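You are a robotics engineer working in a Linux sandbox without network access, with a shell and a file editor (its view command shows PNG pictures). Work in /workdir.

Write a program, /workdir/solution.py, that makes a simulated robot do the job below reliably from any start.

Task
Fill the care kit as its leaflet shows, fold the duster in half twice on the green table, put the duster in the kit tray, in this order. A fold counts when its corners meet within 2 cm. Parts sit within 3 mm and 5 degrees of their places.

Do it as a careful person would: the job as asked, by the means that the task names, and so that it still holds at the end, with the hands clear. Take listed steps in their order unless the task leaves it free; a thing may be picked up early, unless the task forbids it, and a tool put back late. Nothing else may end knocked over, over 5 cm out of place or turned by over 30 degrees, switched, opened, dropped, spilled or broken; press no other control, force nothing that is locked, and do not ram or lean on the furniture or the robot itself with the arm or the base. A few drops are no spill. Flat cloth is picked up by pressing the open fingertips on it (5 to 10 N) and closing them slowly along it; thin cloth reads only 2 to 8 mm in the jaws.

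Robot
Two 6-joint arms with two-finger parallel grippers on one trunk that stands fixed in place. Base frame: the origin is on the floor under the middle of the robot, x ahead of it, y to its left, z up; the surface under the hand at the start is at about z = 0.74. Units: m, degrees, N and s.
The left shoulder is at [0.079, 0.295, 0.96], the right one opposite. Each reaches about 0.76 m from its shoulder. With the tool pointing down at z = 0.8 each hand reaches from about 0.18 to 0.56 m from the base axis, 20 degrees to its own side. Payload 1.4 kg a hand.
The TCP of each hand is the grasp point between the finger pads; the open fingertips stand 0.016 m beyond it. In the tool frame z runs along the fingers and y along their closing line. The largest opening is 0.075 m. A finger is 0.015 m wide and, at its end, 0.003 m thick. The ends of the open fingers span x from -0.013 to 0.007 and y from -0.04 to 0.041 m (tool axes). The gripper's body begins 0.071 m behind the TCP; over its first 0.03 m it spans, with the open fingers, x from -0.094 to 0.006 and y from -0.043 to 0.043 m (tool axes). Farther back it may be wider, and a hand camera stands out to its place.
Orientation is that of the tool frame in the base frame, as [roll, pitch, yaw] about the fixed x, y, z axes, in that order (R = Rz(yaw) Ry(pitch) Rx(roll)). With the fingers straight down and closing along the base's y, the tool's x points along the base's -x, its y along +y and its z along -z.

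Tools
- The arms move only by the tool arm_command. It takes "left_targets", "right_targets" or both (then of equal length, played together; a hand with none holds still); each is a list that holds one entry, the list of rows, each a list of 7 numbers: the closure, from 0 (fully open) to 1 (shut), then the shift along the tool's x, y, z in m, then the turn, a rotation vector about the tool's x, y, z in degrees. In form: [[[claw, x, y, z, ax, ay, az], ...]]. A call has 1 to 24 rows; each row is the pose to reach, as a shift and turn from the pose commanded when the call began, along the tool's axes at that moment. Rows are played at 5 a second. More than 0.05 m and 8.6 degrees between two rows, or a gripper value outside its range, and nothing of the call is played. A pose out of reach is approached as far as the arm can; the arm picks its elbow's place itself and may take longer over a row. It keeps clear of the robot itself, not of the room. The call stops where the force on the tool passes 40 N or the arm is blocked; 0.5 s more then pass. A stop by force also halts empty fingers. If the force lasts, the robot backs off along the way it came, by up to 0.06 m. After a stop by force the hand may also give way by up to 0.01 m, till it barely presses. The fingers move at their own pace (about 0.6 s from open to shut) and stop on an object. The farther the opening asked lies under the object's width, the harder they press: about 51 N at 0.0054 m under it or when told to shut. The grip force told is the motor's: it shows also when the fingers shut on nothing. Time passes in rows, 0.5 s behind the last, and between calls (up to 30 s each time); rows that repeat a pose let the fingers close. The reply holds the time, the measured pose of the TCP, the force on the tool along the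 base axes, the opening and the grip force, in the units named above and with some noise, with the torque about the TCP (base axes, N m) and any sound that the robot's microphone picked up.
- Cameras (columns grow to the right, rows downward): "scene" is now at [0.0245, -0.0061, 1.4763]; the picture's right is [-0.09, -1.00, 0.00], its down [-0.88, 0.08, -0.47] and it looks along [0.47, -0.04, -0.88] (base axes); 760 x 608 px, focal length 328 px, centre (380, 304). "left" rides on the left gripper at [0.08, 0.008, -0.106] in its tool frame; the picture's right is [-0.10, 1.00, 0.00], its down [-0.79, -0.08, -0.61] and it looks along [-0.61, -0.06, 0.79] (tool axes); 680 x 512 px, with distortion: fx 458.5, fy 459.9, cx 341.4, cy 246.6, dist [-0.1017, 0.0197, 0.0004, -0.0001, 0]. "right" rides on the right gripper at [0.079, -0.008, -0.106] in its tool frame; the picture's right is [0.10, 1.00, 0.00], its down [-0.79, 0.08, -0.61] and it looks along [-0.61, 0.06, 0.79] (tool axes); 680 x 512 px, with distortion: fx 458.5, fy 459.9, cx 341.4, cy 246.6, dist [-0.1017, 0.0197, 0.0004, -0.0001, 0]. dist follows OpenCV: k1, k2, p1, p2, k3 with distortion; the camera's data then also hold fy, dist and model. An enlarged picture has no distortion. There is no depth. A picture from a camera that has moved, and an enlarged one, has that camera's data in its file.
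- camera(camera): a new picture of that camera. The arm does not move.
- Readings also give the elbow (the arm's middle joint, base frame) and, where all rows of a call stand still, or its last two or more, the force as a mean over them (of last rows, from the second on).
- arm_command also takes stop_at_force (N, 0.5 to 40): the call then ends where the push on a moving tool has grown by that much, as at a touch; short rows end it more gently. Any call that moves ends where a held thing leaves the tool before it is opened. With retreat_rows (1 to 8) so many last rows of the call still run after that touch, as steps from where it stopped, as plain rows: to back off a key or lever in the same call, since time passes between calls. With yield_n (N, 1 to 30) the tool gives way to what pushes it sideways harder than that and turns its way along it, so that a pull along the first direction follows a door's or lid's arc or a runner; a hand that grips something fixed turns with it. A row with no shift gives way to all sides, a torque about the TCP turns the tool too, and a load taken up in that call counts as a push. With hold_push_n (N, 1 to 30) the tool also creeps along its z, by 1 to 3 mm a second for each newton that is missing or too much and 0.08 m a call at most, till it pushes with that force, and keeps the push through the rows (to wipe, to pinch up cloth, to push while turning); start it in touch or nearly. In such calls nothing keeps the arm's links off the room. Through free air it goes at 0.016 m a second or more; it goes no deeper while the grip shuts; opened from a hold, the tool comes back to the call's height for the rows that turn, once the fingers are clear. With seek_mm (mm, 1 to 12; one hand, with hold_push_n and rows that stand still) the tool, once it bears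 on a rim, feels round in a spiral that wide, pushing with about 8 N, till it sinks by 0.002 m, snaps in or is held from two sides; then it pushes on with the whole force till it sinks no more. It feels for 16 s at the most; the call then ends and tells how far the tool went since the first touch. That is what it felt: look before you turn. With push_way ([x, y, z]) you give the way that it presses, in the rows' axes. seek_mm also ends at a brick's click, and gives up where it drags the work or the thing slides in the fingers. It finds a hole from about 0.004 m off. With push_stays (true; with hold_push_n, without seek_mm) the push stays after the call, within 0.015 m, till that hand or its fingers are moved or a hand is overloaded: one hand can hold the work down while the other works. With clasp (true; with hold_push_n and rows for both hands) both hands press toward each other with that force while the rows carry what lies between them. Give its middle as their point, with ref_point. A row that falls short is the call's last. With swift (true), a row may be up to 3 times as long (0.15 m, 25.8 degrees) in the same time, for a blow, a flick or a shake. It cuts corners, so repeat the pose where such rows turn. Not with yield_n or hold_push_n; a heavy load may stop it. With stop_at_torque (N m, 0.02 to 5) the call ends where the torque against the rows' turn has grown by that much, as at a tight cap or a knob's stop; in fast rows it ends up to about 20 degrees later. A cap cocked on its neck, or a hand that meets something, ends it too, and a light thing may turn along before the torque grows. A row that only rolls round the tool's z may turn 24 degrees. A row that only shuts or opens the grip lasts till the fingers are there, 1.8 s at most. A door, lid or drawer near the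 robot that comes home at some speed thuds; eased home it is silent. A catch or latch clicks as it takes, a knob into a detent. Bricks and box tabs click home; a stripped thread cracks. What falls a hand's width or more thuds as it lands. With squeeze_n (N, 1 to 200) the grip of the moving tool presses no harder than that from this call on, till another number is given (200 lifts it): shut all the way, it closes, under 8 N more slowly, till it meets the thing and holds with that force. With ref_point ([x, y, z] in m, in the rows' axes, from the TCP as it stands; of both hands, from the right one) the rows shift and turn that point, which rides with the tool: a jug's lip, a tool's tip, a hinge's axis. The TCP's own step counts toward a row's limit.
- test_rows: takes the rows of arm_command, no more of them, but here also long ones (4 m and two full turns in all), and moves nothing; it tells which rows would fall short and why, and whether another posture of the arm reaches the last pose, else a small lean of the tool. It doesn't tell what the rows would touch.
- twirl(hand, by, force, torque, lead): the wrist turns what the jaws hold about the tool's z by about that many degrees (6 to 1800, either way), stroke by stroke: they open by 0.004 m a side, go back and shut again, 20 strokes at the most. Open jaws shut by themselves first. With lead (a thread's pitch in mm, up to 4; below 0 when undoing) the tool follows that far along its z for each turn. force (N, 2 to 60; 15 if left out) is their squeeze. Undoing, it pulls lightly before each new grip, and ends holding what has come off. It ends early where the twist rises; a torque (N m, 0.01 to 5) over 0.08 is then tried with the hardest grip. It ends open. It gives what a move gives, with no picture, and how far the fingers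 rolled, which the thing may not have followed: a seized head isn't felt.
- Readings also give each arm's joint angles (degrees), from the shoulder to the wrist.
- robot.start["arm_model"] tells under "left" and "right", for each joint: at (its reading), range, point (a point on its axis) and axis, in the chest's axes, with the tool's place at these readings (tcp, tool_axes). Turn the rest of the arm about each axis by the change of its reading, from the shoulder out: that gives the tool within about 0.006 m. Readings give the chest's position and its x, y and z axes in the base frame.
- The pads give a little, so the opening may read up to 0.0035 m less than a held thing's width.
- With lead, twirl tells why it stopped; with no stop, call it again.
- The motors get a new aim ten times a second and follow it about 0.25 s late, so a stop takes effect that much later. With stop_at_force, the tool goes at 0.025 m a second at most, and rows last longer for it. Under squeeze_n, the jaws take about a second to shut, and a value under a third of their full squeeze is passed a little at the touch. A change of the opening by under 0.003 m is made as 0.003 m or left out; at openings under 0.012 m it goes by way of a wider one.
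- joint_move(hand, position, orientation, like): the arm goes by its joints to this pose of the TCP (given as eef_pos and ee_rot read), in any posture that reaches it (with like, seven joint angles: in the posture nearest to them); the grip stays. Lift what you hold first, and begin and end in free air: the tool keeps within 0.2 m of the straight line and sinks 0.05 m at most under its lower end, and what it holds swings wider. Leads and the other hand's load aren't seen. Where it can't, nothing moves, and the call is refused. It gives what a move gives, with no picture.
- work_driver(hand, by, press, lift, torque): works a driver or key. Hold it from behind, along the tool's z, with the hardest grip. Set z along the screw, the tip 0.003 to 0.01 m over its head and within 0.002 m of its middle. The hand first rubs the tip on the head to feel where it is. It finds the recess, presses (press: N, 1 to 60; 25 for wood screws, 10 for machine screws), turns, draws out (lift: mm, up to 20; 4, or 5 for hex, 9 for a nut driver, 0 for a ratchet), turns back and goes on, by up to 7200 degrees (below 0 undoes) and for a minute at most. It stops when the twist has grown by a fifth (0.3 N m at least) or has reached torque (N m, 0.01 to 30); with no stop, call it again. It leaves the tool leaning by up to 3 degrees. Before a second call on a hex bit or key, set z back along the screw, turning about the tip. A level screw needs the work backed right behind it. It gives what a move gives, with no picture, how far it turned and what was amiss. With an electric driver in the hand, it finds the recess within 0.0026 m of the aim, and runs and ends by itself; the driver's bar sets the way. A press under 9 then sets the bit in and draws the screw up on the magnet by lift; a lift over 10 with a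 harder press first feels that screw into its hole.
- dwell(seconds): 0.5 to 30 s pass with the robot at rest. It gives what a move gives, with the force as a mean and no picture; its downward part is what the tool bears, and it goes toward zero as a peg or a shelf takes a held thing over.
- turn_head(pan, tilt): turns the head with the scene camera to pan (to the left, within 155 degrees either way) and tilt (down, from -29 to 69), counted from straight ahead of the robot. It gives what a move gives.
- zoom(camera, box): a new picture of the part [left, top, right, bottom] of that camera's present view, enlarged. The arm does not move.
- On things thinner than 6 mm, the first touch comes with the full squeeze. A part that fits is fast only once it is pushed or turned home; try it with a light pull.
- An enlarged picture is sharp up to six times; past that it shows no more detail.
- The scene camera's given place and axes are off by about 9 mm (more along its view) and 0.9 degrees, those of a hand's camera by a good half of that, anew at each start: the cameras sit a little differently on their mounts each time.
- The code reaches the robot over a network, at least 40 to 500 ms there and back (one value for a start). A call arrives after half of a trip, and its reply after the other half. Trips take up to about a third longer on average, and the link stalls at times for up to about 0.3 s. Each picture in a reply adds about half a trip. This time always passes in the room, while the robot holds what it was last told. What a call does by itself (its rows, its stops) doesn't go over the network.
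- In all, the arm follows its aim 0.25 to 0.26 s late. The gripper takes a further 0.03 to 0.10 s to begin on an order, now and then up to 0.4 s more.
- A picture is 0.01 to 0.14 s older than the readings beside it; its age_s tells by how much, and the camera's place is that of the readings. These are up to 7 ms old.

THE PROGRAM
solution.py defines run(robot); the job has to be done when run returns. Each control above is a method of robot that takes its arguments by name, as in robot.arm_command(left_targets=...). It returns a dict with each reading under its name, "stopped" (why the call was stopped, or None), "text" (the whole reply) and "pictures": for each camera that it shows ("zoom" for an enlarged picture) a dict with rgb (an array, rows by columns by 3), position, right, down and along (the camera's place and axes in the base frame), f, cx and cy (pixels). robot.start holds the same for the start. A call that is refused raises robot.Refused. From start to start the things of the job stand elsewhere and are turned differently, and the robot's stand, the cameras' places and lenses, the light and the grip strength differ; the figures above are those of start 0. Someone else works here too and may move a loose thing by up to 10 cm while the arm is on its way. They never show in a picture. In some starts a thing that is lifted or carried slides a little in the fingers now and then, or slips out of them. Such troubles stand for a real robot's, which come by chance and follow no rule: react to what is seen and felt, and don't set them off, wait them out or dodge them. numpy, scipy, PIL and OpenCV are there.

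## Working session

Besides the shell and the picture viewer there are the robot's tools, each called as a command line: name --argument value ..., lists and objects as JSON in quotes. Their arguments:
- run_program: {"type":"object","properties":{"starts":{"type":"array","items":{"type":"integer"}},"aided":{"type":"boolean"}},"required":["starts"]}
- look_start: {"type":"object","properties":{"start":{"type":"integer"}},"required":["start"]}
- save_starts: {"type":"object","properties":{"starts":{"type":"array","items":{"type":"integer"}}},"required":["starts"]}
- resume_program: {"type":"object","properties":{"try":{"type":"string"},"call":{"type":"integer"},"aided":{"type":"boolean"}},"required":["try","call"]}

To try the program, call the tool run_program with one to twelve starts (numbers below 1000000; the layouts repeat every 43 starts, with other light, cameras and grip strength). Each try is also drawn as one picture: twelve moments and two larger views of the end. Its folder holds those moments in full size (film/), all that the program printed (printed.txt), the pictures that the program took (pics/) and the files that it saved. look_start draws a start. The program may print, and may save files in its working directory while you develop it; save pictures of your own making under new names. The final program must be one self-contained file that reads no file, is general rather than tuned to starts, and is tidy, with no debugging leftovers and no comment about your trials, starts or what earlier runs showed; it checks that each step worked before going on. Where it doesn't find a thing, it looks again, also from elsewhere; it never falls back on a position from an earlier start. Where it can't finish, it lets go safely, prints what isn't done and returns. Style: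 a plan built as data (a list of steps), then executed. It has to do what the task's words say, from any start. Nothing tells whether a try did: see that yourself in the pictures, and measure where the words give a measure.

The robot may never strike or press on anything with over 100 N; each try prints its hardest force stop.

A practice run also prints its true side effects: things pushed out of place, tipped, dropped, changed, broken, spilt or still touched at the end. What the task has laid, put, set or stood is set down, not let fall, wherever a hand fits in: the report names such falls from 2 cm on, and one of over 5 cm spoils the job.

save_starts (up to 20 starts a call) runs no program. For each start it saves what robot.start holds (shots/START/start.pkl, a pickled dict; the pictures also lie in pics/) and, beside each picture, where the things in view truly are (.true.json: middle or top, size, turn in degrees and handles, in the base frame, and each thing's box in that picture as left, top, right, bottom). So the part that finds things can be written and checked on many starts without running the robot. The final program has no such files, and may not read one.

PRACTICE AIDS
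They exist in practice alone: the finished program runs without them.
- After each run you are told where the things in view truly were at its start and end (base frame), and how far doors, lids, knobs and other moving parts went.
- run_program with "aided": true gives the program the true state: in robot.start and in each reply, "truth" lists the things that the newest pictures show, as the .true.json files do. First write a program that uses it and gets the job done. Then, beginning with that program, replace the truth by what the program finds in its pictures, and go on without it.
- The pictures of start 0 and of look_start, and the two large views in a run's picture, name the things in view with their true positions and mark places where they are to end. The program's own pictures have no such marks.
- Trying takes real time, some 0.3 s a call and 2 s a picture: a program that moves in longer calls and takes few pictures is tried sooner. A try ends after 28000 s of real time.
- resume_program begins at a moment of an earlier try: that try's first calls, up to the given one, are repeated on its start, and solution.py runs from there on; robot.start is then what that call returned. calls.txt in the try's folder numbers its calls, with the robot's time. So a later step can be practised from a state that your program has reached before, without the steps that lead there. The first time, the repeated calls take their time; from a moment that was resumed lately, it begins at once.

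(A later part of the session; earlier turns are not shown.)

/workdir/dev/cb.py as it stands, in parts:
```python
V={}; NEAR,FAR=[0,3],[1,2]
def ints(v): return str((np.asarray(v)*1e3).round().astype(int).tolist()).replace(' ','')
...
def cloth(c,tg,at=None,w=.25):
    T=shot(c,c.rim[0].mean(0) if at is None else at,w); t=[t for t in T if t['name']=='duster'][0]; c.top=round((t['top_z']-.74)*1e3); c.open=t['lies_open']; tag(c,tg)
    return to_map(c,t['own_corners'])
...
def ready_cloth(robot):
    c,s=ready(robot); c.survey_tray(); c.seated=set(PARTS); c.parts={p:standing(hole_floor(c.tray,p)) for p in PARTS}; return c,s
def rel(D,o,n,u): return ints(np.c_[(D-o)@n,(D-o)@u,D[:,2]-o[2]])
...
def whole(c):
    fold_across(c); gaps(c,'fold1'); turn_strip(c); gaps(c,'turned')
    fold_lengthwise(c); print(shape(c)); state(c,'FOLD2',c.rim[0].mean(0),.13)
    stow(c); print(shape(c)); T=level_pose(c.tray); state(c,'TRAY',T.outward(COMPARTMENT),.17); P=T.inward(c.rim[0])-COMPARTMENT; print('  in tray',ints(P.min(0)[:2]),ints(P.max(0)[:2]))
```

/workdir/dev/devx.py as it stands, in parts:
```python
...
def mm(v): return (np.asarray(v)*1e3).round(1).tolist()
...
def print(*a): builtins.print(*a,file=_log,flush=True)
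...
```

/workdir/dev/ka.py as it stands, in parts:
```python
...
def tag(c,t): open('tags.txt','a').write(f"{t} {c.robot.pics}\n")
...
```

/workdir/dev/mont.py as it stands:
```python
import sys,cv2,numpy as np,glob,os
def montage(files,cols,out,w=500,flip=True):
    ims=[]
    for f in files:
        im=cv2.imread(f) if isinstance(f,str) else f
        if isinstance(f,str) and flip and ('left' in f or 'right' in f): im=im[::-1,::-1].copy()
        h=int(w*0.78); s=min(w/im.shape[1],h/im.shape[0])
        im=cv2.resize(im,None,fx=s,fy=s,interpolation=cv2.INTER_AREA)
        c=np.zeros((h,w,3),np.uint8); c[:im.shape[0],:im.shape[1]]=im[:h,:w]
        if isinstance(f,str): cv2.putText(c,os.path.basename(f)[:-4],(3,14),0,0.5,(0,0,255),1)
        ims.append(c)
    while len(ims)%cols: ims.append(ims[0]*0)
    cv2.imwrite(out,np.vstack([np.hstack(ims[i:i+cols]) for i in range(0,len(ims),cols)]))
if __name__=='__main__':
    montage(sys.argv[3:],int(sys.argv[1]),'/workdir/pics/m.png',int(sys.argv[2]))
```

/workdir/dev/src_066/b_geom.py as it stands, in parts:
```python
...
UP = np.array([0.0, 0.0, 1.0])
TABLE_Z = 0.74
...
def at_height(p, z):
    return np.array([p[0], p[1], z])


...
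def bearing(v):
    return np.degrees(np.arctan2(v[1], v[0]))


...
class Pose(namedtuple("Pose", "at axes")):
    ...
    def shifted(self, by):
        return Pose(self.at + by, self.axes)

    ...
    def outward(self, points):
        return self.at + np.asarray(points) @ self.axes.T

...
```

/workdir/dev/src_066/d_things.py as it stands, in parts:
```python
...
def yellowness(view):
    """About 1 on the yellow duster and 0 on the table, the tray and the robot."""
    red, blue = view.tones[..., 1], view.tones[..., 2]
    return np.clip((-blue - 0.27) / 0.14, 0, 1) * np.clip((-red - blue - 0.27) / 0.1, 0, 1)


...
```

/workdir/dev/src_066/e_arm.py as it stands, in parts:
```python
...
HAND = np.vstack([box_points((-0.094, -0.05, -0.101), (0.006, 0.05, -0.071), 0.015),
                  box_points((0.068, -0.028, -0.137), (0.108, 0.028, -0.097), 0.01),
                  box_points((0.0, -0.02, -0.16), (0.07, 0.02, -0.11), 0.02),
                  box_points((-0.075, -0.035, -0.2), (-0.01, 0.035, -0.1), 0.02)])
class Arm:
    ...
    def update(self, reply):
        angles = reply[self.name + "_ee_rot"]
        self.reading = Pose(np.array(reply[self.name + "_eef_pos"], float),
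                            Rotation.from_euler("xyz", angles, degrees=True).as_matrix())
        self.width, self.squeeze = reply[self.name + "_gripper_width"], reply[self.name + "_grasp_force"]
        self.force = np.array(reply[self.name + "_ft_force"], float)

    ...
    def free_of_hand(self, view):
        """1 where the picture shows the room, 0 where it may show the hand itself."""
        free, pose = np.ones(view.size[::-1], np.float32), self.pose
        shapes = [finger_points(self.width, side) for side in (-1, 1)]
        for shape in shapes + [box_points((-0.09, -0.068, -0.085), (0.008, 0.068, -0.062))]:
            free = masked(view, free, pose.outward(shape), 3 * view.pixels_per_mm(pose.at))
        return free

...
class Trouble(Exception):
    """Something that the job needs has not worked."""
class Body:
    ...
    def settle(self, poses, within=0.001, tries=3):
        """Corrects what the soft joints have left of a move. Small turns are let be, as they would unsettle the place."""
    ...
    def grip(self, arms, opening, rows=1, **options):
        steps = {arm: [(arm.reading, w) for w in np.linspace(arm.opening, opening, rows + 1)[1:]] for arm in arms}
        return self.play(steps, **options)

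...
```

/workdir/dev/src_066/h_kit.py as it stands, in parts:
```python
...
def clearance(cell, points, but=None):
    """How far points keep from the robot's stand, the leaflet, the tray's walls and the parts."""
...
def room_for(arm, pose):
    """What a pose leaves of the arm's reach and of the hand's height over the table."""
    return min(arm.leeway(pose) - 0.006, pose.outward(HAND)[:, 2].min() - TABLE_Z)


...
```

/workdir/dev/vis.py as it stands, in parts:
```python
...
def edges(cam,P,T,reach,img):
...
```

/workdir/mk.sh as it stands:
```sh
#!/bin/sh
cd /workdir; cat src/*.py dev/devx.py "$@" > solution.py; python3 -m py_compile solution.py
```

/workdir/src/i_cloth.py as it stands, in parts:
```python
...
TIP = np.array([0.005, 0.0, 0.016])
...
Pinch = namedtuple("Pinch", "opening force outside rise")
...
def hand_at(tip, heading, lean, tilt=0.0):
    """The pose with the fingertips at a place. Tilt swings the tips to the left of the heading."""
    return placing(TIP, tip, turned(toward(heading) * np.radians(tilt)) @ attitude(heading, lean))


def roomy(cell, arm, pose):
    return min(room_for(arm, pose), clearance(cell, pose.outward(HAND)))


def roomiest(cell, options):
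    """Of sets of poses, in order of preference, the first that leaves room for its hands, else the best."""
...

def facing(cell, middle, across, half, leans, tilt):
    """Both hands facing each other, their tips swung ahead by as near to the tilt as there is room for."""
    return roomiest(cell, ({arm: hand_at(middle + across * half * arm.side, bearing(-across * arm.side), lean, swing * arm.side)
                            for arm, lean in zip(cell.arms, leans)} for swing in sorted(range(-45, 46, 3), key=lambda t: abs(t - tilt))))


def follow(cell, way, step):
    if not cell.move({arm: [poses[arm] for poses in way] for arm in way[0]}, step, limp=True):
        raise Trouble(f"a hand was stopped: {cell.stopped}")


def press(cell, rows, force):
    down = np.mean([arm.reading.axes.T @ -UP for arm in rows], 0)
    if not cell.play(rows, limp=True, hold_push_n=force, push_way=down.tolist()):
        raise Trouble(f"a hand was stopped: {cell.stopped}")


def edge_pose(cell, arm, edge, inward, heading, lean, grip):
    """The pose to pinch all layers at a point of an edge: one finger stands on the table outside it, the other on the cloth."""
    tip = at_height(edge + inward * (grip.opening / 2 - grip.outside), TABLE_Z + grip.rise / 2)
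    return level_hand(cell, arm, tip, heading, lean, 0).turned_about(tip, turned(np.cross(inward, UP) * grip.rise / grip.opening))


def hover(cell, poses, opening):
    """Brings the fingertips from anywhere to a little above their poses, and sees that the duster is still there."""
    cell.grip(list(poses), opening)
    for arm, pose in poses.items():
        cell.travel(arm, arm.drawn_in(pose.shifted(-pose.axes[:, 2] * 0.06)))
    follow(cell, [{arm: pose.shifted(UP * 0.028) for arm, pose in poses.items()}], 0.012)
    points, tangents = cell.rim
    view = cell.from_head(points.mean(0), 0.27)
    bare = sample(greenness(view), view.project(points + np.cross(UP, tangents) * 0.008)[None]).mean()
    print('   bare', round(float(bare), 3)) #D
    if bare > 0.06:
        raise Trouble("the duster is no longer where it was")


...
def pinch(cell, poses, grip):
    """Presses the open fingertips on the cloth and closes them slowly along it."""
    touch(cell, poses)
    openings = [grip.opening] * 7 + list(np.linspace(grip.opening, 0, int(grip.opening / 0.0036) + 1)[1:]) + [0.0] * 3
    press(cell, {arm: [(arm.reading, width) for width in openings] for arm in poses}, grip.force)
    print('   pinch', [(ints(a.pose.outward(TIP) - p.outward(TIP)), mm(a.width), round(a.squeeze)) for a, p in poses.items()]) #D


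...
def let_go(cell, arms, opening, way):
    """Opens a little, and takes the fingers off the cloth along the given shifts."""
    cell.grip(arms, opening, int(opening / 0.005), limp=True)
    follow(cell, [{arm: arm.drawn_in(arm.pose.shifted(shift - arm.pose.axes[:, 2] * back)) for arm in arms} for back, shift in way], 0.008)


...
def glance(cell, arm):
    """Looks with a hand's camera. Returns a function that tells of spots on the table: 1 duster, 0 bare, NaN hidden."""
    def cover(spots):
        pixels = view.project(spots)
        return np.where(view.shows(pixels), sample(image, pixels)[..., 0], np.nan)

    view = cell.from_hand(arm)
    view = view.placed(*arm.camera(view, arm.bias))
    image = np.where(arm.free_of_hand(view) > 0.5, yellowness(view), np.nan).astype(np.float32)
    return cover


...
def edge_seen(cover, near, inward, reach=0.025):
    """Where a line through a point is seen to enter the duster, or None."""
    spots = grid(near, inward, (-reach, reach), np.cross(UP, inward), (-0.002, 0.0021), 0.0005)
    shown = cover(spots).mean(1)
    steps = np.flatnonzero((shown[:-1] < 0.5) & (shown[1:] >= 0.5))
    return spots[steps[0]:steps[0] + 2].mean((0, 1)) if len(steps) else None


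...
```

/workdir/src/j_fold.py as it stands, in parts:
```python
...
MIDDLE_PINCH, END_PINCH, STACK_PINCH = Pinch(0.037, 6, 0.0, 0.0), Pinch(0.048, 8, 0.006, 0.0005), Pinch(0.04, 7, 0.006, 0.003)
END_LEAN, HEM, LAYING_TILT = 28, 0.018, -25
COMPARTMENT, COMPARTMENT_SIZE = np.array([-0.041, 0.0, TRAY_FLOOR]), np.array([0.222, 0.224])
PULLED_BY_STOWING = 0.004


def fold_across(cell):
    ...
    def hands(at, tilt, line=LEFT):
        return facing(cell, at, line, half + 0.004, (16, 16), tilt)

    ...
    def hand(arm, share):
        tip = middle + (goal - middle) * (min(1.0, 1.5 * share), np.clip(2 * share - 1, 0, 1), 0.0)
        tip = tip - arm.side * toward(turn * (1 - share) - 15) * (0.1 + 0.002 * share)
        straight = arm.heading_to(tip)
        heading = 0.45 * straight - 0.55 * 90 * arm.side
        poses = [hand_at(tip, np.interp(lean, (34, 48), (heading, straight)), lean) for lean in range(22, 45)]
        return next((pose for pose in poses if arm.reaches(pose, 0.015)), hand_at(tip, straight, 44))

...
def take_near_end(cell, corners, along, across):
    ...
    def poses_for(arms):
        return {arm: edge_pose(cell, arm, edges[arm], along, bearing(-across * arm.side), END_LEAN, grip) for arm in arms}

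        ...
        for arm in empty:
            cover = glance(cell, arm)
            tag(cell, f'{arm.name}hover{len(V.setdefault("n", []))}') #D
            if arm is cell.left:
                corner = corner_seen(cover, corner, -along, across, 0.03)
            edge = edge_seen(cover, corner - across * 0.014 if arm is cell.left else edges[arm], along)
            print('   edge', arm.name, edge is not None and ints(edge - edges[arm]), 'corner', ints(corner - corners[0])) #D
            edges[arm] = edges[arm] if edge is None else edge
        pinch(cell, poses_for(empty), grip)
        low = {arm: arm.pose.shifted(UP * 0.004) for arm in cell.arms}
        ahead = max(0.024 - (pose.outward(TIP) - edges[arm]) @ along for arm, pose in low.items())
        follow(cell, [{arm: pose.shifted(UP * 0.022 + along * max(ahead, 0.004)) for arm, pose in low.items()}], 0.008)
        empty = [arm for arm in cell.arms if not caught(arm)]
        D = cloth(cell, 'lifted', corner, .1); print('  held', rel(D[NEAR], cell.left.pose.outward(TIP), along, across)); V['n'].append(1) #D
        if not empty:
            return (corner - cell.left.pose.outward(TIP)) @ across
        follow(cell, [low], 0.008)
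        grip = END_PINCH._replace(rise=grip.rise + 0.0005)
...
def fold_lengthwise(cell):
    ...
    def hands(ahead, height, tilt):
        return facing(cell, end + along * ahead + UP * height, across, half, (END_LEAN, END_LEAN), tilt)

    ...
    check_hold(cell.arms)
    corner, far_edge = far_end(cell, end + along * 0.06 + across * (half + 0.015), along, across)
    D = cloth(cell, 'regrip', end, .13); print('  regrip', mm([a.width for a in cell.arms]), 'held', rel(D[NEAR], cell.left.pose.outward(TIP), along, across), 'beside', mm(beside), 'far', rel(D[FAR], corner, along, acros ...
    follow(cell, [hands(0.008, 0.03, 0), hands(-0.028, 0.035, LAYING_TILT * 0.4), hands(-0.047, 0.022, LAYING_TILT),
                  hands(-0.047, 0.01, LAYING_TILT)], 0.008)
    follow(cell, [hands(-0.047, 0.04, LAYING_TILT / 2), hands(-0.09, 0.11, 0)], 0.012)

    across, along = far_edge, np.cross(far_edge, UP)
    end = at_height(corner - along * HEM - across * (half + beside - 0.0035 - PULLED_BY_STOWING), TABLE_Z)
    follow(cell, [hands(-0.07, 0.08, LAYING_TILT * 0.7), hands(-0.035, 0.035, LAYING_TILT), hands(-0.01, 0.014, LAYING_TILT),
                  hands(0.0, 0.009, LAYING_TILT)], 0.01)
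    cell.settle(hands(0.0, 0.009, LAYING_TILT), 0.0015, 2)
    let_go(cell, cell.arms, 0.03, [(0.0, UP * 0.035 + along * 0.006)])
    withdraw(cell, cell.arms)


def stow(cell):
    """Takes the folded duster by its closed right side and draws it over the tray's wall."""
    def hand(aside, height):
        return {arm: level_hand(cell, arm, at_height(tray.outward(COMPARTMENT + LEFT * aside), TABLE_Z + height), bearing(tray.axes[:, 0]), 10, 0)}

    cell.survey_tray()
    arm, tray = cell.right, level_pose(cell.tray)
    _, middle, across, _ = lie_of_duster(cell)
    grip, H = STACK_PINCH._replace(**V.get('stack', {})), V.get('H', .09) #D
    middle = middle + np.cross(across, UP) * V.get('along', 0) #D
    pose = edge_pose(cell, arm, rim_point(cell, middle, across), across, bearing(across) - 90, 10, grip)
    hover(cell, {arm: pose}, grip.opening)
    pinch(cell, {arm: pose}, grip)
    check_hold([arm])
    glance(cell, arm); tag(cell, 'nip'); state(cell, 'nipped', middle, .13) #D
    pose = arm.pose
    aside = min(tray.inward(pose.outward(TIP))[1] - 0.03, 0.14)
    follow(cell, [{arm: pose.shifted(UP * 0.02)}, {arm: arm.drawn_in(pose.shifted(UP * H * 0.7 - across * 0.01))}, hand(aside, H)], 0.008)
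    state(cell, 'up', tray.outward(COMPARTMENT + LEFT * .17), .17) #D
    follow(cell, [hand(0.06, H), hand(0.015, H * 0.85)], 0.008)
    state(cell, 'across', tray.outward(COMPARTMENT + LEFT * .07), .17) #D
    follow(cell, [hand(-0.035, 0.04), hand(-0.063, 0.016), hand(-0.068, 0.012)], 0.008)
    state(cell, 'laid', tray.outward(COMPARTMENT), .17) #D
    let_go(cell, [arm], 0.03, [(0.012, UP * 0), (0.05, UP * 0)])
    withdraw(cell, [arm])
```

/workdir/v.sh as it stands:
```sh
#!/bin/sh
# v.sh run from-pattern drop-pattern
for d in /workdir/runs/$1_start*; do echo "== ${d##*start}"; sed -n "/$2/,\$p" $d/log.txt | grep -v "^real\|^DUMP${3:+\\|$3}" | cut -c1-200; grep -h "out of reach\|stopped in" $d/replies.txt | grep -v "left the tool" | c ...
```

View /workdir/pics/m.png

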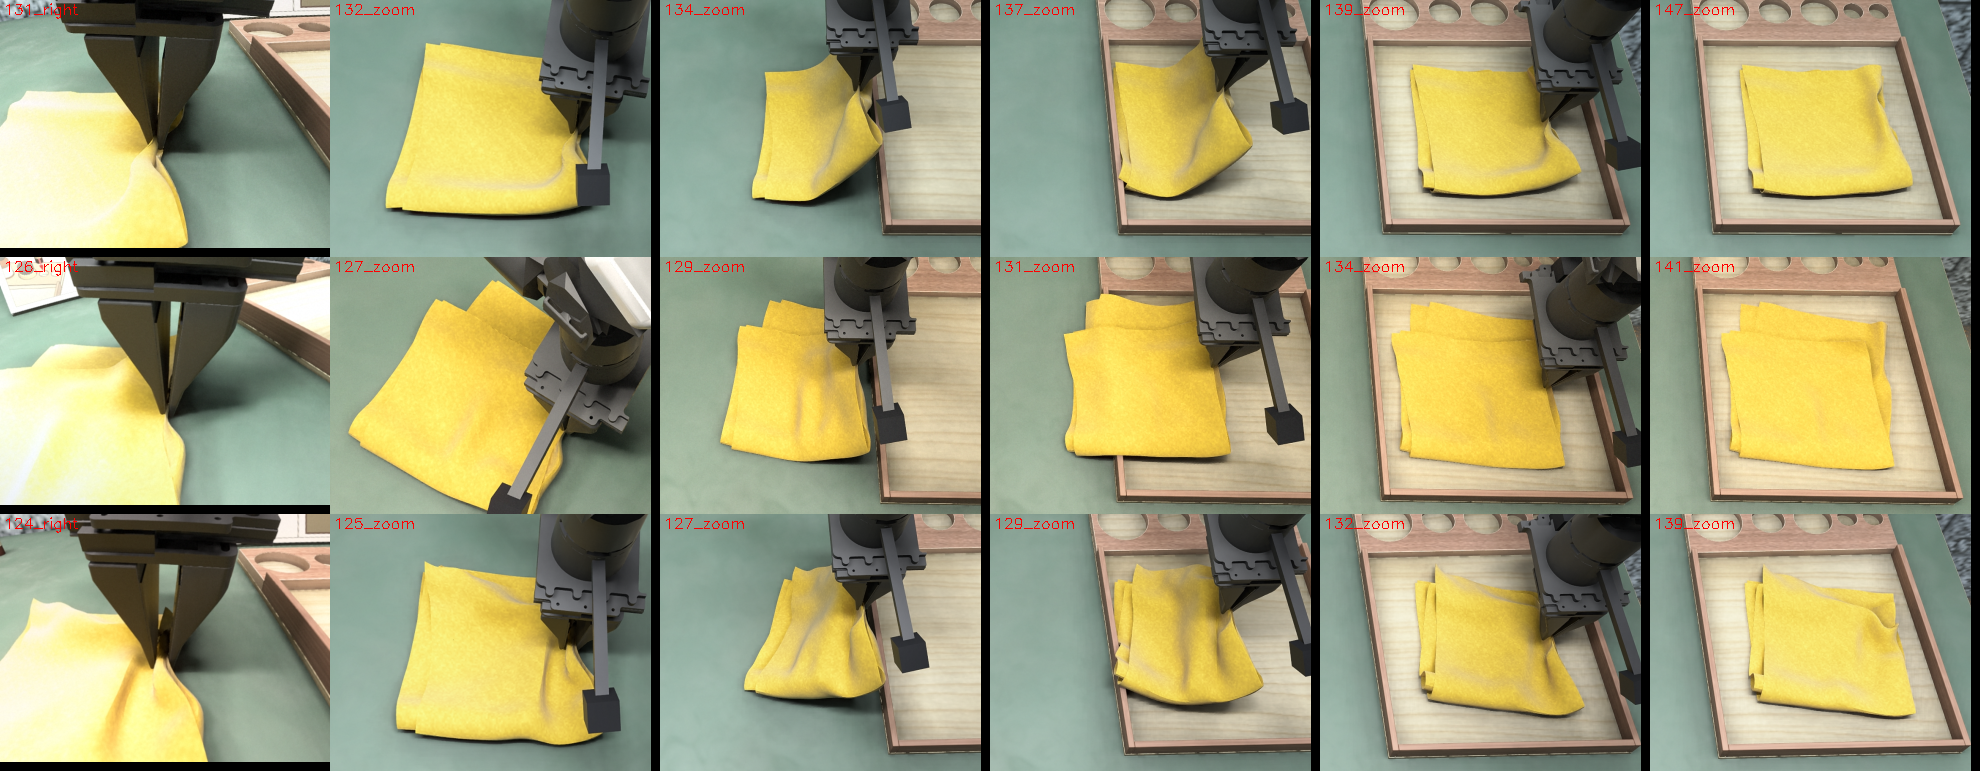

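```bash
cd /workdir && rm dev/cal/*.pkl && python3 - <<'E'
import re
s=open('src/i_cloth.py').read()
s=s.replace('''    image = np.where(arm.free_of_hand(view) > 0.5, yellowness(view), np.nan).astype(np.float32)
''','''    warm = np.maximum(np.clip((view.tones[..., 1] - view.tones[..., 2] - 0.15) / 0.1, 0, 1), view.smooth[..., 0] > 250)
    image = np.where(arm.free_of_hand(view) > 0.5, warm, np.nan).astype(np.float32)
''').replace('if bare > 0.06','if bare > 0.12')
a=s.index('def facing('); b=s.index('def follow(')
s=s[:a]+'''def facing(cell, middle, across, half, lean, tilt):
    """Both hands facing each other, their tips swung ahead by as near to the tilt as each has room for."""
    swings = sorted(range(-45, 46, 3), key=lambda swing: abs(swing - tilt))
    return {arm: roomiest(cell, arm, (hand_at(middle + across * half * arm.side, bearing(-across * arm.side), lean, swing * arm.side)
                                      for swing in swings)) for arm in cell.arms}


'''+s[b:]
a=s.index('def roomy('); b=s.index('def facing(')
s=s[:a]+'''def roomiest(cell, arm, poses):
    """Of poses in order of preference, the first that leaves room for the hand and its arm, else the best."""
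    best = -np.inf, None
    for pose in poses:
        room = min(room_for(arm, pose), clearance(cell, pose.outward(HAND)))
        best = max(best, (room, pose), key=lambda option: option[0])
        if room > 0.006:
            break
    if best[0] < 0.006: print('   tight', mm(best[0])) #D
    if best[0] < -0.012:
        raise Trouble(f"the duster lies where the {arm.name} hand has no room")
    return best[1]


def level_hand(cell, arm, tip, heading, lean, turns=0):
    """A pose with a level closing line, as near to this heading and lean as there is room for."""
    options = sorted((more + 1.3 * abs(turn), more, turn) for more in range(0, 39 - lean, 3) for turn in range(-turns, turns + 1, 5))
    return roomiest(cell, arm, (hand_at(tip, heading + turn, lean + more) for _, more, turn in options))


'''+s[b:]
s=s.replace('heading, lean, 0).turned_about','heading, lean).turned_about')
open('src/i_cloth.py','w').write(s)
s=open('src/j_fold.py').read()
s=s.replace('(16, 16), tilt','16, tilt').replace('(END_LEAN, END_LEAN), tilt','END_LEAN, tilt').replace('bearing(tray.axes[:, 0]), 10, 0)','bearing(tray.axes[:, 0]), 10)')
s=s.replace('''    end = at_height(corner - along * HEM - across * (half + beside - 0.0035 - PULLED_BY_STOWING), TABLE_Z)
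    follow(cell, [hands(-0.07, 0.08, LAYING_TILT * 0.7), hands(-0.035, 0.035, LAYING_TILT), hands(-0.01, 0.014, LAYING_TILT),
                  hands(0.0, 0.009, LAYING_TILT)], 0.01)
    cell.settle(hands(0.0, 0.009, LAYING_TILT), 0.0015, 2)
    let_go(cell, cell.arms, 0.03, [(0.0, UP * 0.035 + along * 0.006)])
''','''    Z = V.get('Z', .022) #D
    end = at_height(corner - along * HEM - across * (half + beside), TABLE_Z)
    follow(cell, [hands(-0.065, 0.085, LAYING_TILT * 0.7), hands(-0.03, Z + 0.025, LAYING_TILT), hands(-0.01, Z + 0.006, LAYING_TILT),
                  hands(0.0, Z, LAYING_TILT)], 0.01)
    cell.settle(hands(0.0, Z, LAYING_TILT), 0.0015, 2)
    D = cloth(cell, 'relaid', end, .13); glance(cell, cell.left); tag(cell, 'relaidh'); print('  relaid', rel(D, at_height(cell.left.pose.outward(TIP), TABLE_Z), along, across), 'tip', ints(cell.left.pose.outward(TIP) - end - across * half), 'tilt', round(np.degrees(np.arcsin(cell.left.pose.axes[2, 1])))) #D
    let_go(cell, cell.arms, 0.036, [(0.0, UP * 0.03 + along * 0.006)])
''').replace('28, 0.018, -25','28, 0.02, -25').replace('PULLED_BY_STOWING = 0.004\n','')
s=s.replace('''        pinch(cell, poses_for(empty), grip)
''','''        if V.pop('probe', 0): probe(cell, edges, along, across) #D
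        pinch(cell, poses_for(empty), grip)
''')
s=s.replace('''    follow(cell, [hand(0.06, H), hand(0.015, H * 0.85)], 0.008)
''','''    follow(cell, [hand(0.08, H), hand(H * 0.85 - 0.07, H)], 0.008)
''').replace('''[hand(-0.035, 0.04), hand(-0.063, 0.016), hand(-0.068, 0.012)]''','''[hand(-0.012, 0.07), hand(-0.04, 0.035), hand(-0.06, 0.016), hand(-0.065, 0.012)]''')
open('src/j_fold.py','w').write(s)
E
cat > dev/cc.py <<'E'
def probe(c,edges,along,across):
    for rise in (0,.001,.002,.003):
        g=Pinch(.064,8,.022,rise*.064/.048); P={a:edge_pose(c,a,edges[a],along,bearing(-across*a.side),END_LEAN,g) for a in c.arms}
        c.grip(c.arms,g.opening); low={a:p.shifted(UP*.005) for a,p in P.items()}; follow(c,[low],.012); c.settle(low)
        press(c,{a:[(a.reading,g.opening)]*7 for a in P},8); A={a:a.pose for a in P}
        press(c,{a:[(a.reading,w) for w in (.064,.064,.0604,.0568,.0532,.0496,.0496)] for a in P},8)
        print('  probe',rise,[(mm((a.pose.outward(TIP)-A[a].outward(TIP))@along),'z',mm(A[a].outward(TIP)[2]-.74),'r',mm(A[a].axes[2,1]*np.sign(A[a].axes[:,1]@along)*.048),mm(a.width)) for a in P])
        follow(c,[{a:p.shifted(UP*.014) for a,p in P.items()}],.012)
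    c.grip(c.arms,.048); follow(c,[{a:p.shifted(UP*.028) for a,p in P.items()}],.012)
    for a in c.arms:
        e=edge_seen(glance(c,a),edges[a],along); print('   moved',ints(e-edges[a])); edges[a]=e
def experiment(robot):
    c,s=ready_cloth(robot)
    r,Z,H={14:(.0015,.022,.13),28:(.0015,.016,.15),10:(.0025,.028,.11),22:(.0025,.022,.13),0:(.0015,.022,.15),9:(.0025,.028,.13)}[s]
    V.update(end=dict(rise=r),Z=Z,H=H,probe=1); print('V',V)
    whole(c)
E
./mk.sh dev/ka.py dev/cb.py dev/cc.py
```

```text
(no output)
```

run_program --starts '[14,28,10,22,0,9]' --aided true

```text
start 14: the program ran to its end; ended at 315 s after 213 calls; force stops 0; side effects: none; picture: runs/068_start14/film.png
truly, at the start (base frame, m): polish tin middle [0.423, 0.418, 0.755], turned 28.0 degrees; oil bottle middle [0.679, 0.383, 0.779], turned -144.0 degrees; buffing brush middle [0.544, 0.39, 0.759], turned 39.0 degrees; filler stick middle [0.738, 0.304, 0.765], turned 170.0 degrees; filler stick middle [0.523, 0.318, 0.765], turned 159.0 degrees; duster middle [0.537, 0.109, 0.74], its own corners [[0.358, 0.264, 0.741], [0.383, -0.058, 0.741], [0.705, -0.04, 0.741], [0.68, 0.282, 0.741]], 100% lying open; green table top [0.635, 0.03, 0.74], turned -90.0 degrees; kit tray top [0.489, -0.236, 0.745], turned -90.0 degrees; kit tray middle [0.53, -0.236, 0.753], turned -90.0 degrees
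truly, at the end (base frame, m): polish tin middle [0.423, 0.418, 0.755], turned 28.0 degrees; oil bottle middle [0.679, 0.383, 0.779], turned -144.0 degrees; buffing brush middle [0.544, 0.39, 0.759], turned 39.0 degrees; filler stick middle [0.738, 0.304, 0.765], turned 170.0 degrees; filler stick middle [0.523, 0.318, 0.765], turned 159.0 degrees; duster middle [0.488, -0.237, 0.752], its own corners [[0.571, -0.169, 0.761], [0.564, -0.179, 0.746], [0.56, -0.156, 0.746], [0.561, -0.167, 0.751]], 25% lying open; green table top [0.635, 0.03, 0.74], turned -90.0 degrees; kit tray top [0.489, -0.236, 0.745], turned -90.0 degrees

start 28: the program ran to its end; ended at 326 s after 215 calls; force stops 0; side effects: none; picture: runs/068_start28/film.png
truly, at the start (base frame, m): polish tin middle [0.632, 0.287, 0.755], turned 166.0 degrees; oil bottle middle [0.336, 0.251, 0.779], turned -75.0 degrees; buffing brush middle [0.282, 0.401, 0.759], turned -177.0 degrees; filler stick middle [0.551, 0.331, 0.765], turned 133.0 degrees; filler stick middle [0.334, 0.373, 0.765], turned -18.0 degrees; duster middle [0.435, 0.049, 0.74], its own corners [[0.238, 0.181, 0.741], [0.303, -0.136, 0.741], [0.621, -0.077, 0.741], [0.556, 0.239, 0.741]], 100% lying open; green table top [0.535, -0.02, 0.74], turned -90.0 degrees; kit tray top [0.389, -0.286, 0.745], turned -90.0 degrees; kit tray middle [0.43, -0.286, 0.753], turned -90.0 degrees
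truly, at the end (base frame, m): polish tin middle [0.632, 0.287, 0.755], turned 166.0 degrees; oil bottle middle [0.336, 0.251, 0.779], turned -75.0 degrees; buffing brush middle [0.282, 0.401, 0.759], turned -177.0 degrees; filler stick middle [0.551, 0.331, 0.765], turned 133.0 degrees; filler stick middle [0.334, 0.373, 0.765], turned -18.0 degrees; duster middle [0.388, -0.287, 0.752], its own corners [[0.469, -0.223, 0.748], [0.425, -0.243, 0.746], [0.449, -0.228, 0.745], [0.483, -0.222, 0.751]], 26% lying open; green table top [0.535, -0.02, 0.74], turned -90.0 degrees; kit tray top [0.389, -0.286, 0.745], turned -90.0 degrees

start 10: the program ran to its end; ended at 325 s after 213 calls; force stops 0; side effects: none; picture: runs/068_start10/film.png
truly, at the start (base frame, m): polish tin middle [0.428, 0.342, 0.755], turned -80.0 degrees; oil bottle middle [0.648, 0.422, 0.779], turned -50.0 degrees; buffing brush middle [0.514, 0.308, 0.759], turned -131.0 degrees; filler stick middle [0.561, 0.388, 0.765], turned 73.0 degrees; filler stick middle [0.338, 0.396, 0.765], turned 82.0 degrees; duster middle [0.489, 0.084, 0.74], its own corners [[0.312, 0.242, 0.741], [0.333, -0.081, 0.741], [0.655, -0.067, 0.741], [0.635, 0.256, 0.741]], 100% lying open; green table top [0.585, 0.03, 0.74], turned -90.0 degrees; kit tray top [0.439, -0.236, 0.745], turned -90.0 degrees; kit tray middle [0.48, -0.236, 0.753], turned -90.0 degrees
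truly, at the end (base frame, m): polish tin middle [0.428, 0.342, 0.755], turned -80.0 degrees; oil bottle middle [0.648, 0.422, 0.779], turned -50.0 degrees; buffing brush middle [0.514, 0.308, 0.759], turned -131.0 degrees; filler stick middle [0.561, 0.388, 0.765], turned 73.0 degrees; filler stick middle [0.338, 0.396, 0.765], turned 82.0 degrees; duster middle [0.437, -0.241, 0.75], its own corners [[0.522, -0.179, 0.75], [0.486, -0.157, 0.746], [0.489, -0.155, 0.747], [0.533, -0.176, 0.754]], 28% lying open; green table top [0.585, 0.03, 0.74], turned -90.0 degrees; kit tray top [0.439, -0.236, 0.745], turned -90.0 degrees

start 22: the program ran to its end; ended at 262 s after 200 calls; force stops 0; side effects: duster is still touched; picture: runs/068_start22/film.png
truly, at the start (base frame, m): polish tin middle [0.339, 0.359, 0.755], turned -154.0 degrees; oil bottle middle [0.567, 0.349, 0.779], turned 108.0 degrees; buffing brush middle [0.57, 0.228, 0.759], turned -84.0 degrees; filler stick middle [0.458, 0.405, 0.765], turned 178.0 degrees; filler stick middle [0.417, 0.304, 0.765], turned 162.0 degrees; duster middle [0.378, 0.077, 0.74], its own corners [[0.201, 0.235, 0.741], [0.221, -0.088, 0.741], [0.544, -0.074, 0.741], [0.524, 0.248, 0.741]], 100% lying open; green table top [0.485, 0.03, 0.74], turned -90.0 degrees; kit tray top [0.339, -0.236, 0.745], turned -90.0 degrees; kit tray middle [0.38, -0.236, 0.753], turned -90.0 degrees; care kit leaflet middle [0.682, -0.091, 0.873], turned -87.0 degrees
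truly, at the end (base frame, m): polish tin middle [0.339, 0.359, 0.755], turned -154.0 degrees; oil bottle middle [0.567, 0.349, 0.779], turned 108.0 degrees; buffing brush middle [0.57, 0.228, 0.759], turned -84.0 degrees; filler stick middle [0.458, 0.405, 0.765], turned 178.0 degrees; filler stick middle [0.417, 0.304, 0.765], turned 162.0 degrees; duster middle [0.36, 0.053, 0.744], its own corners [[0.204, 0.134, 0.741], [0.522, 0.115, 0.741], [0.525, 0.113, 0.741], [0.205, 0.125, 0.742]], 50% lying open; green table top [0.485, 0.03, 0.74], turned -90.0 degrees; kit tray top [0.339, -0.236, 0.745], turned -90.0 degrees; kit tray middle [0.38, -0.236, 0.753], turned -90.0 degrees

start 0: the program ran to its end; ended at 318 s after 217 calls; force stops 0; side effects: none; picture: runs/068_start0/film.png
truly, at the start (base frame, m): polish tin middle [0.356, 0.335, 0.755], turned 120.0 degrees; oil bottle middle [0.445, 0.283, 0.779], turned 68.0 degrees; buffing brush middle [0.637, 0.288, 0.759], turned 42.0 degrees; filler stick middle [0.701, 0.227, 0.765], turned -64.0 degrees; filler stick middle [0.264, 0.264, 0.765], turned -78.0 degrees; duster middle [0.423, 0.032, 0.74], its own corners [[0.253, 0.196, 0.741], [0.262, -0.128, 0.741], [0.585, -0.125, 0.741], [0.576, 0.198, 0.741]], 100% lying open; green table top [0.535, -0.02, 0.74], turned -90.0 degrees; kit tray top [0.389, -0.286, 0.745], turned -90.0 degrees; kit tray middle [0.43, -0.286, 0.753], turned -90.0 degrees
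truly, at the end (base frame, m): polish tin middle [0.356, 0.335, 0.755], turned 120.0 degrees; oil bottle middle [0.445, 0.283, 0.779], turned 68.0 degrees; buffing brush middle [0.637, 0.288, 0.759], turned 42.0 degrees; filler stick middle [0.701, 0.227, 0.765], turned -64.0 degrees; filler stick middle [0.264, 0.264, 0.765], turned -78.0 degrees; duster middle [0.373, -0.293, 0.752], its own corners [[0.462, -0.243, 0.746], [0.384, -0.218, 0.745], [0.444, -0.191, 0.746], [0.44, -0.193, 0.754]], 30% lying open; green table top [0.535, -0.02, 0.74], turned -90.0 degrees; kit tray top [0.389, -0.286, 0.745], turned -90.0 degrees

start 9: the program ran to its end; ended at 350 s after 210 calls; force stops 0; side effects: none; picture: runs/068_start9/film.png
truly, at the start (base frame, m): polish tin middle [0.685, 0.394, 0.755], turned -11.0 degrees; oil bottle middle [0.376, 0.381, 0.779], turned -39.0 degrees; buffing brush middle [0.436, 0.351, 0.759], turned -90.0 degrees; filler stick middle [0.611, 0.43, 0.765], turned 170.0 degrees; filler stick middle [0.433, 0.45, 0.765], turned 130.0 degrees; duster middle [0.51, 0.149, 0.74], its own corners [[0.331, 0.304, 0.741], [0.356, -0.019, 0.741], [0.679, 0.001, 0.741], [0.653, 0.323, 0.741]], 100% lying open; green table top [0.585, 0.08, 0.74], turned -90.0 degrees; kit tray top [0.439, -0.186, 0.745], turned -90.0 degrees; kit tray middle [0.48, -0.186, 0.753], turned -90.0 degrees
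truly, at the end (base frame, m): polish tin middle [0.685, 0.394, 0.755], turned -11.0 degrees; oil bottle middle [0.376, 0.381, 0.779], turned -39.0 degrees; buffing brush middle [0.436, 0.351, 0.759], turned -90.0 degrees; filler stick middle [0.611, 0.43, 0.765], turned 170.0 degrees; filler stick middle [0.433, 0.45, 0.765], turned 130.0 degrees; duster middle [0.434, -0.185, 0.749], its own corners [[0.521, -0.116, 0.747], [0.506, -0.11, 0.746], [0.506, -0.107, 0.746], [0.519, -0.117, 0.746]], 26% lying open; green table top [0.585, 0.08, 0.74], turned -90.0 degrees; kit tray top [0.439, -0.186, 0.745], turned -90.0 degrees
```

```bash
cd /workdir && ./v.sh 068 '^V' 'bare\|^ *File\|~~\|^^^\|far edge'
```

```text
== 0
V {'end': {'rise': 0.0015}, 'Z': 0.022, 'H': 0.15, 'probe': 1}
   pinch [('[3,-1,0]', 1.8, 39), ('[1,2,-1]', 1.8, 46)]
fold1 GAPS [42,-21] [-1,-25] angle -82 sides [316,158,322,159] box 172x345 fill 0.87 at 412,45
turned GAPS [26,38] [26,-3] angle -1 sides [162,311,159,323] box 173x345 fill 0.88 at 424,18
   edge left [-2,0,1] corner [-1,0,0]
   edge right [-2,0,1] corner [-1,0,0]
  probe 0 [(2.1, 'z', -1.0, 'r', 0.6, 49.5), (0.3, 'z', 0.1, 'r', 0.7, 50.0)]
  probe 0.001 [(-0.1, 'z', -0.4, 'r', 0.8, 50.0), (0.9, 'z', -0.2, 'r', 0.8, 49.3)]
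  probe 0.002 [(-2.2, 'z', 0.3, 'r', 1.9, 50.0), (-1.4, 'z', 0.7, 'r', 2.0, 49.3)]
  probe 0.003 [(-5.4, 'z', 0.5, 'r', 2.5, 50.0), (-1.9, 'z', 1.5, 'r', 3.1, 49.0)]
   moved [-11,1,0]
   moved [-10,1,0]
   pinch [('[7,-8,-1]', 2.0, 52), ('[5,9,-2]', 3.0, 51)]
   left behind left 0.0 [21,-4,21]
   left behind right 0.0 [23,1,17]
  held [[-49,-34,-21],[0,11,3]]
  regrip [1.8, 2.5] held [[-61,-58,15],[1,20,10]] beside 16.2 far [[-4,-29,0],[3,0,0]] at 41.3 skew 12.7
  relaid [[-54,-54,22],[13,-14,1],[26,14,1],[5,20,28]] tip [-3,2,20] tilt -25
sides [183,147,179,156] box 172x183 fill 0.87 at 408,30
  FOLD2 top 31 S 52.8 [[-27,15,-8],[-19,44,-8],[-23,48,-1]]
   pinch [('[2,4,-3]', 2.5, 34)]
  nipped top 36 S 56.5 [[-30,15,-3],[-23,45,-3],[-27,50,4]]
  up top 181 S 84.2 [[-71,-6,-45],[-16,32,-48],[-20,44,-42]]
  across top 182 S 89.0 [[-75,20,-43],[-15,63,-36],[-19,64,-23]]
  laid top 55 S 80.1 [[-75,27,-1],[-18,54,0],[-20,51,6]]
sides [202,147,171,160] box 182x198 fill 0.83 at 382,-286
  TRAY top 45 S 81.9 [[-78,24,-1],[-19,52,0],[-23,50,8]]
  in tray [-103,-113] [90,94]
== 10
V {'end': {'rise': 0.0025}, 'Z': 0.028, 'H': 0.11, 'probe': 1}
   pinch [('[3,0,1]', 1.9, 41), ('[1,2,-2]', 1.9, 49)]
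fold1 GAPS [-3,-10] [-1,-8] angle -91 sides [324,135,331,153] box 332x160 fill 0.91 at 422,70
turned GAPS [6,-4] [9,-1] angle -4 sides [158,329,140,327] box 164x337 fill 0.90 at 486,50
   edge left [-3,-1,1] corner [-2,-1,0]
   edge right [-4,0,1] corner [-2,-1,0]
  probe 0 [(3.8, 'z', 0.9, 'r', 0.6, 49.2), (2.0, 'z', -1.2, 'r', 0.7, 49.2)]
  probe 0.001 [(3.1, 'z', 0.6, 'r', 1.3, 49.6), (1.7, 'z', -1.0, 'r', 0.7, 50.0)]
  probe 0.002 [(-0.8, 'z', 0.8, 'r', 1.9, 50.0), (-0.2, 'z', -1.1, 'r', 1.3, 50.0)]
  probe 0.003 [(-5.1, 'z', 1.8, 'r', 2.8, 49.6), (-4.7, 'z', -0.0, 'r', 2.5, 49.6)]
   moved [-16,1,0]
   moved [-14,1,0]
   pinch [('[6,-6,0]', 3.0, 58), ('[5,6,-3]', 3.7, 45)]
   left behind left 0.0 [23,-3,20]
   left behind right 0.01 [23,1,18]
  held [[0,12,2],[0,10,6]]
  regrip [3.0, 3.0] held [[2,13,7],[3,8,10]] beside 16.0 far [[6,-11,0],[-2,2,0]] at 62.2 skew 4.9
  relaid [[4,11,36],[23,7,1],[18,19,1],[5,5,39]] tip [2,0,31] tilt -20
sides [167,159,151,140] box 160x168 fill 0.90 at 458,59
  FOLD2 top 34 S 29.3 [[-11,-5,-2],[-17,7,-2],[5,-12,2]]
   pinch [('[1,0,-3]', 4.8, 7)]
  nipped top 33 S 32.8 [[-8,1,-1],[-14,12,-1],[13,-6,4]]
  up top 139 S 36.9 [[-17,12,-1],[-19,21,0],[5,-7,0]]
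  across top 143 S 53.5 [[-33,27,-1],[-30,28,0],[12,-2,-1]]
  laid top 50 S 50.4 [[-35,22,-5],[-32,23,-4],[11,3,3]]
sides [171,159,155,179] box 177x179 fill 0.87 at 447,-248
  TRAY top 35 S 51.3 [[-36,22,-4],[-33,24,-3],[11,3,4]]
  in tray [-77,-99] [103,82]
== 14
V {'end': {'rise': 0.0015}, 'Z': 0.022, 'H': 0.13, 'probe': 1}
   pinch [('[3,0,-1]', 1.8, 55), ('[2,3,-3]', 1.6, 56)]
fold1 GAPS [-3,-7] [-1,-6] angle -90 sides [320,159,329,155] box 333x165 fill 0.89 at 430,68
turned GAPS [3,-4] [7,1] angle -5 sides [160,313,161,323] box 166x326 fill 0.92 at 516,47
   edge left [-3,1,1] corner [-2,1,0]
   edge right [-5,0,1] corner [-2,1,0]
  probe 0 [(4.4, 'z', -0.9, 'r', 0.4, 49.6), (2.1, 'z', -1.6, 'r', 0.8, 49.3)]
  probe 0.001 [(2.3, 'z', -1.2, 'r', 1.1, 49.0), (1.9, 'z', -1.4, 'r', 0.9, 49.9)]
  probe 0.002 [(-1.6, 'z', -1.0, 'r', 1.7, 49.8), (-1.4, 'z', -1.2, 'r', 1.6, 50.3)]
  probe 0.003 [(-5.5, 'z', 0.2, 'r', 3.0, 49.3), (-4.0, 'z', -0.2, 'r', 2.5, 49.9)]
   moved [-16,1,0]
   moved [-15,1,0]
   pinch [('[7,-6,-2]', 3.2, 42), ('[7,9,-2]', 8.1, 56)]
   left behind left 0.0 [23,-4,18]
   left behind right 0.0 [22,1,16]
  held [[1,10,1],[1,5,2]]
  regrip [2.1, 1.9] held [[2,6,32],[3,-2,15]] beside 15.7 far [[6,-26,0],[-12,0,0]] at 46.3 skew 4.4
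  relaid [[7,5,53],[24,-12,1],[12,16,1],[4,-3,36]] tip [1,0,23] tilt -12
sides [177,151,167,168] box 176x165 fill 0.87 at 470,60
  FOLD2 top 38 S 40.3 [[1,-13,-35],[-12,16,-35],[10,-5,-15]]
   pinch [('[4,6,1]', 3.2, 11)]
  nipped top 36 S 37.0 [[-7,-12,-21],[-17,16,-21],[11,-6,-11]]
  up top 146 S 18.8 [[-8,-15,-8],[-7,-1,-8],[-5,-1,-2]]
  across top 149 S 59.1 [[-11,-39,-29],[-12,17,-10],[-11,5,-7]]
  laid top 40 S 23.7 [[-8,-9,-14],[-13,14,-14],[-11,2,-10]]
sides [168,134,154,148] box 172x163 fill 0.86 at 480,-247
  TRAY top 40 S 23.3 [[-7,-10,-15],[-11,13,-15],[-10,2,-10]]
  in tray [-68,-90] [97,85]
== 22
V {'end': {'rise': 0.0025}, 'Z': 0.022, 'H': 0.13, 'probe': 1}
   pinch [('[3,-1,2]', 1.7, 56), ('[2,1,-1]', 1.7, 56)]
fold1 GAPS [0,-11] [0,-5] angle -91 sides [322,159,328,153] box 334x164 fill 0.90 at 384,72
turned GAPS [8,-1] [5,0] angle -3 sides [157,314,160,328] box 166x329 fill 0.91 at 388,53
   edge left [-2,0,1] corner [-1,0,0]
   edge right [-2,0,1] corner [-1,0,0]
  probe 0 [(2.1, 'z', 0.2, 'r', 0.7, 49.2), (0.9, 'z', 0.1, 'r', 0.9, 49.8)]
  probe 0.001 [(-1.1, 'z', 1.9, 'r', 1.1, 49.2), (0.3, 'z', 0.1, 'r', 0.9, 49.8)]
  probe 0.002 [(-0.4, 'z', 1.9, 'r', 1.0, 49.8), (-1.1, 'z', 0.1, 'r', 1.7, 49.8)]
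  probe 0.003 [(0.0, 'z', 5.3, 'r', 2.1, 49.5), (-3.5, 'z', 0.8, 'r', 2.7, 49.8)]
   moved [-13,1,0]
   moved [-17,1,0]
   pinch [('[2,-10,1]', 0.0, 43), ('[6,8,-1]', 8.3, 56)]
   left behind left 1.0 [21,-6,17]
   left behind right 0.0 [22,1,14]
  held [[-23,14,-17],[-24,8,-17]]
   edge left [-2,-6,0] corner [-17,-5,0]
   pinch [('[0,-2,21]', 47.9, 0)]
   left behind left 1.0 [25,-3,47]
   left behind right 0.0 [31,6,27]
  held [[-26,17,-47],[-26,9,-47]]
   edge left [-1,0,0] corner [-18,-5,0]
   pinch [('[-1,1,33]', 47.9, 0)]
   left behind left 1.0 [26,0,59]
   left behind right 0.0 [31,5,36]
  held [[-26,10,-59],[-24,-1,-58]]
15, in run
    try: experiment(Proxy(robot))
    whole(c)
    fold_lengthwise(c); print(shape(c)); state(c,'FOLD2',c.rim[0].mean(0),.13)
    beside = take_near_end(cell, corners, along, across)
    raise Trouble("the fingers did not catch both layers of the duster")
<run_path>.Trouble: the fingers did not catch both layers of the duster

left hand out of reach, approached as far as the arm can: row 1 (row 1: the arm would meet the robot's body; short by 0.008 m and 
left hand out of reach, approached as far as the arm can: row 1 (row 1: the arm would meet the robot's body; short by 0.009 m and 
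left hand out of reach, approached as far as the arm can: row 1 (row 1: the arm would meet the robot's body; short by 0.009 m and 
== 28
V {'end': {'rise': 0.0015}, 'Z': 0.016, 'H': 0.15, 'probe': 1}
   pinch [('[3,-1,1]', 1.8, 60), ('[1,1,-2]', 1.7, 60)]
fold1 GAPS [-2,-10] [0,-2] angle -89 sides [322,157,325,153] box 333x163 fill 0.90 at 422,21
turned GAPS [7,-3] [6,1] angle -4 sides [159,309,160,328] box 169x328 fill 0.89 at 440,-2
   edge left [-2,-1,1] corner [-2,-1,0]
   edge right [-2,0,1] corner [-2,-1,0]
  probe 0 [(3.2, 'z', 0.6, 'r', 0.9, 49.6), (1.7, 'z', -0.5, 'r', 0.7, 49.2)]
  probe 0.001 [(1.9, 'z', 0.4, 'r', 1.0, 50.0), (0.9, 'z', 0.0, 'r', 0.8, 50.2)]
  probe 0.002 [(-2.2, 'z', 1.0, 'r', 1.8, 49.1), (-1.9, 'z', -0.1, 'r', 1.6, 49.4)]
  probe 0.003 [(-4.1, 'z', 1.7, 'r', 2.9, 49.7), (-5.0, 'z', 0.8, 'r', 2.7, 49.3)]
   moved [-12,1,0]
   moved [-15,1,0]
   pinch [('[5,-6,0]', 4.8, 8), ('[4,5,-2]', 8.6, 43)]
   left behind left 0.0 [22,-3,20]
   left behind right 0.0 [23,0,18]
  held [[-1,16,1],[-2,13,5]]
  regrip [3.1, 1.7] held [[2,17,11],[2,10,13]] beside 15.7 far [[5,-12,0],[-4,2,0]] at 56.6 skew 9.9
  relaid [[7,17,24],[21,5,1],[15,21,1],[7,10,25]] tip [0,0,15] tilt -23
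sides [165,135,159,144] box 154x169 fill 0.91 at 428,14
  FOLD2 top 48 S 17.7 [[-3,-16,-6],[-10,-1,-6],[4,-7,3]]
   pinch [('[1,1,-2]', 2.3, 60)]
  nipped top 30 S 25.7 [[-10,2,-7],[-18,17,-7],[2,5,-1]]
  up top 172 S 68.0 [[-13,-58,-33],[-2,-40,-31],[12,-7,-5]]
  across top 173 S 72.9 [[-21,-62,-32],[-8,-54,-32],[10,-10,-6]]
  laid top 40 S 58.3 [[-38,-17,-2],[-14,-2,-3],[16,5,0]]
sides [175,131,155,162] box 181x169 fill 0.81 at 397,-301
  TRAY top 35 S 61.9 [[-44,-20,-2],[-20,-5,-3],[14,1,3]]
  in tray [-73,-90] [100,87]
== 9
V {'end': {'rise': 0.0025}, 'Z': 0.028, 'H': 0.13, 'probe': 1}
   pinch [('[3,1,0]', 1.8, 58), ('[3,4,-1]', 1.6, 58)]
fold1 GAPS [-3,-7] [-1,-5] angle -89 sides [320,161,329,155] box 333x166 fill 0.89 at 422,138
turned GAPS [3,-5] [6,0] angle -3 sides [160,314,161,326] box 166x329 fill 0.91 at 498,119
   edge left [-1,-2,1] corner [0,-2,0]
   edge right [-3,0,1] corner [0,-2,0]
  probe 0 [(4.8, 'z', 0.6, 'r', 0.6, 49.2), (1.9, 'z', -1.9, 'r', 0.8, 49.4)]
  probe 0.001 [(2.7, 'z', 0.2, 'r', 1.0, 49.9), (1.7, 'z', -1.4, 'r', 1.0, 50.0)]
  probe 0.002 [(-1.6, 'z', 0.7, 'r', 1.7, 49.4), (-2.0, 'z', -0.8, 'r', 1.6, 50.0)]
  probe 0.003 [(-4.5, 'z', 1.7, 'r', 3.0, 49.7), (-3.7, 'z', 0.0, 'r', 2.9, 50.0)]
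   moved [-16,1,0]
   moved [-17,1,0]
   pinch [('[7,-4,-1]', 3.5, 39), ('[5,7,-3]', 3.4, 42)]
   left behind left 0.0 [23,-4,21]
   left behind right 0.0 [22,1,17]
  held [[-2,17,0],[-2,13,2]]
  regrip [1.8, 2.0] held [[0,15,14],[-1,9,13]] beside 16.6 far [[2,-4,0],[1,3,1]] at 52.0 skew 6.8
  relaid [[4,13,42],[21,9,1],[20,15,2],[5,7,41]] tip [0,0,29] tilt -18
sides [162,150,155,155] box 167x160 fill 0.89 at 447,117
  FOLD2 top 27 S 16.2 [[-8,-4,-3],[-9,2,-2],[5,-6,-3]]
   pinch [('[-1,-1,-3]', 7.7, 40)]
  nipped top 32 S 16.7 [[-6,0,-3],[-7,6,-2],[7,-3,-3]]
  up top 143 S 17.8 [[-13,6,-2],[-13,10,-2],[1,-1,-1]]
  across top 150 S 17.2 [[-14,6,-1],[-14,10,-1],[-2,-2,0]]
  laid top 35 S 17.5 [[-15,6,-1],[-15,9,-1],[-2,-1,-1]]
sides [165,152,155,159] box 164x161 fill 0.93 at 457,-178
  TRAY top 29 S 17.5 [[-15,6,-1],[-15,9,-1],[-2,-1,-1]]
  in tray [-77,-85] [87,82]
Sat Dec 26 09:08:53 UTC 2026
```

```bash
cd /workdir && python3 - <<'E'
import cv2,os,glob
out=[]
def pic(run,s,t,k=0):
    d=f'runs/{run}_start{s}'; idx=dict(l.split()[:2] for l in open(d+'/tags.txt')); P=sorted(glob.glob(d+'/pics/*.png')); return P[int(idx[t])+2+k]
for run,s in (('067',14),('067',22),('067',28),('067',0),('068',0),('068',10),('068',14),('068',28),('068',9)):
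    im=cv2.imread(pic(run,s,'nip'))[::-1,::-1]; f=f'/tmp/n{run}_{s}.png'; cv2.imwrite(f,im[210:480,170:530]); out.append(f)
out+=[pic('068',0,'fold1'),pic('068',10,'fold1'),pic('068',10,'turned'),pic('068',28,'FOLD2'),pic('068',9,'FOLD2'),pic('068',9,'up')]
os.system('python3 dev/mont.py 5 390 '+' '.join(out))
E
```

```text
(no output)
```

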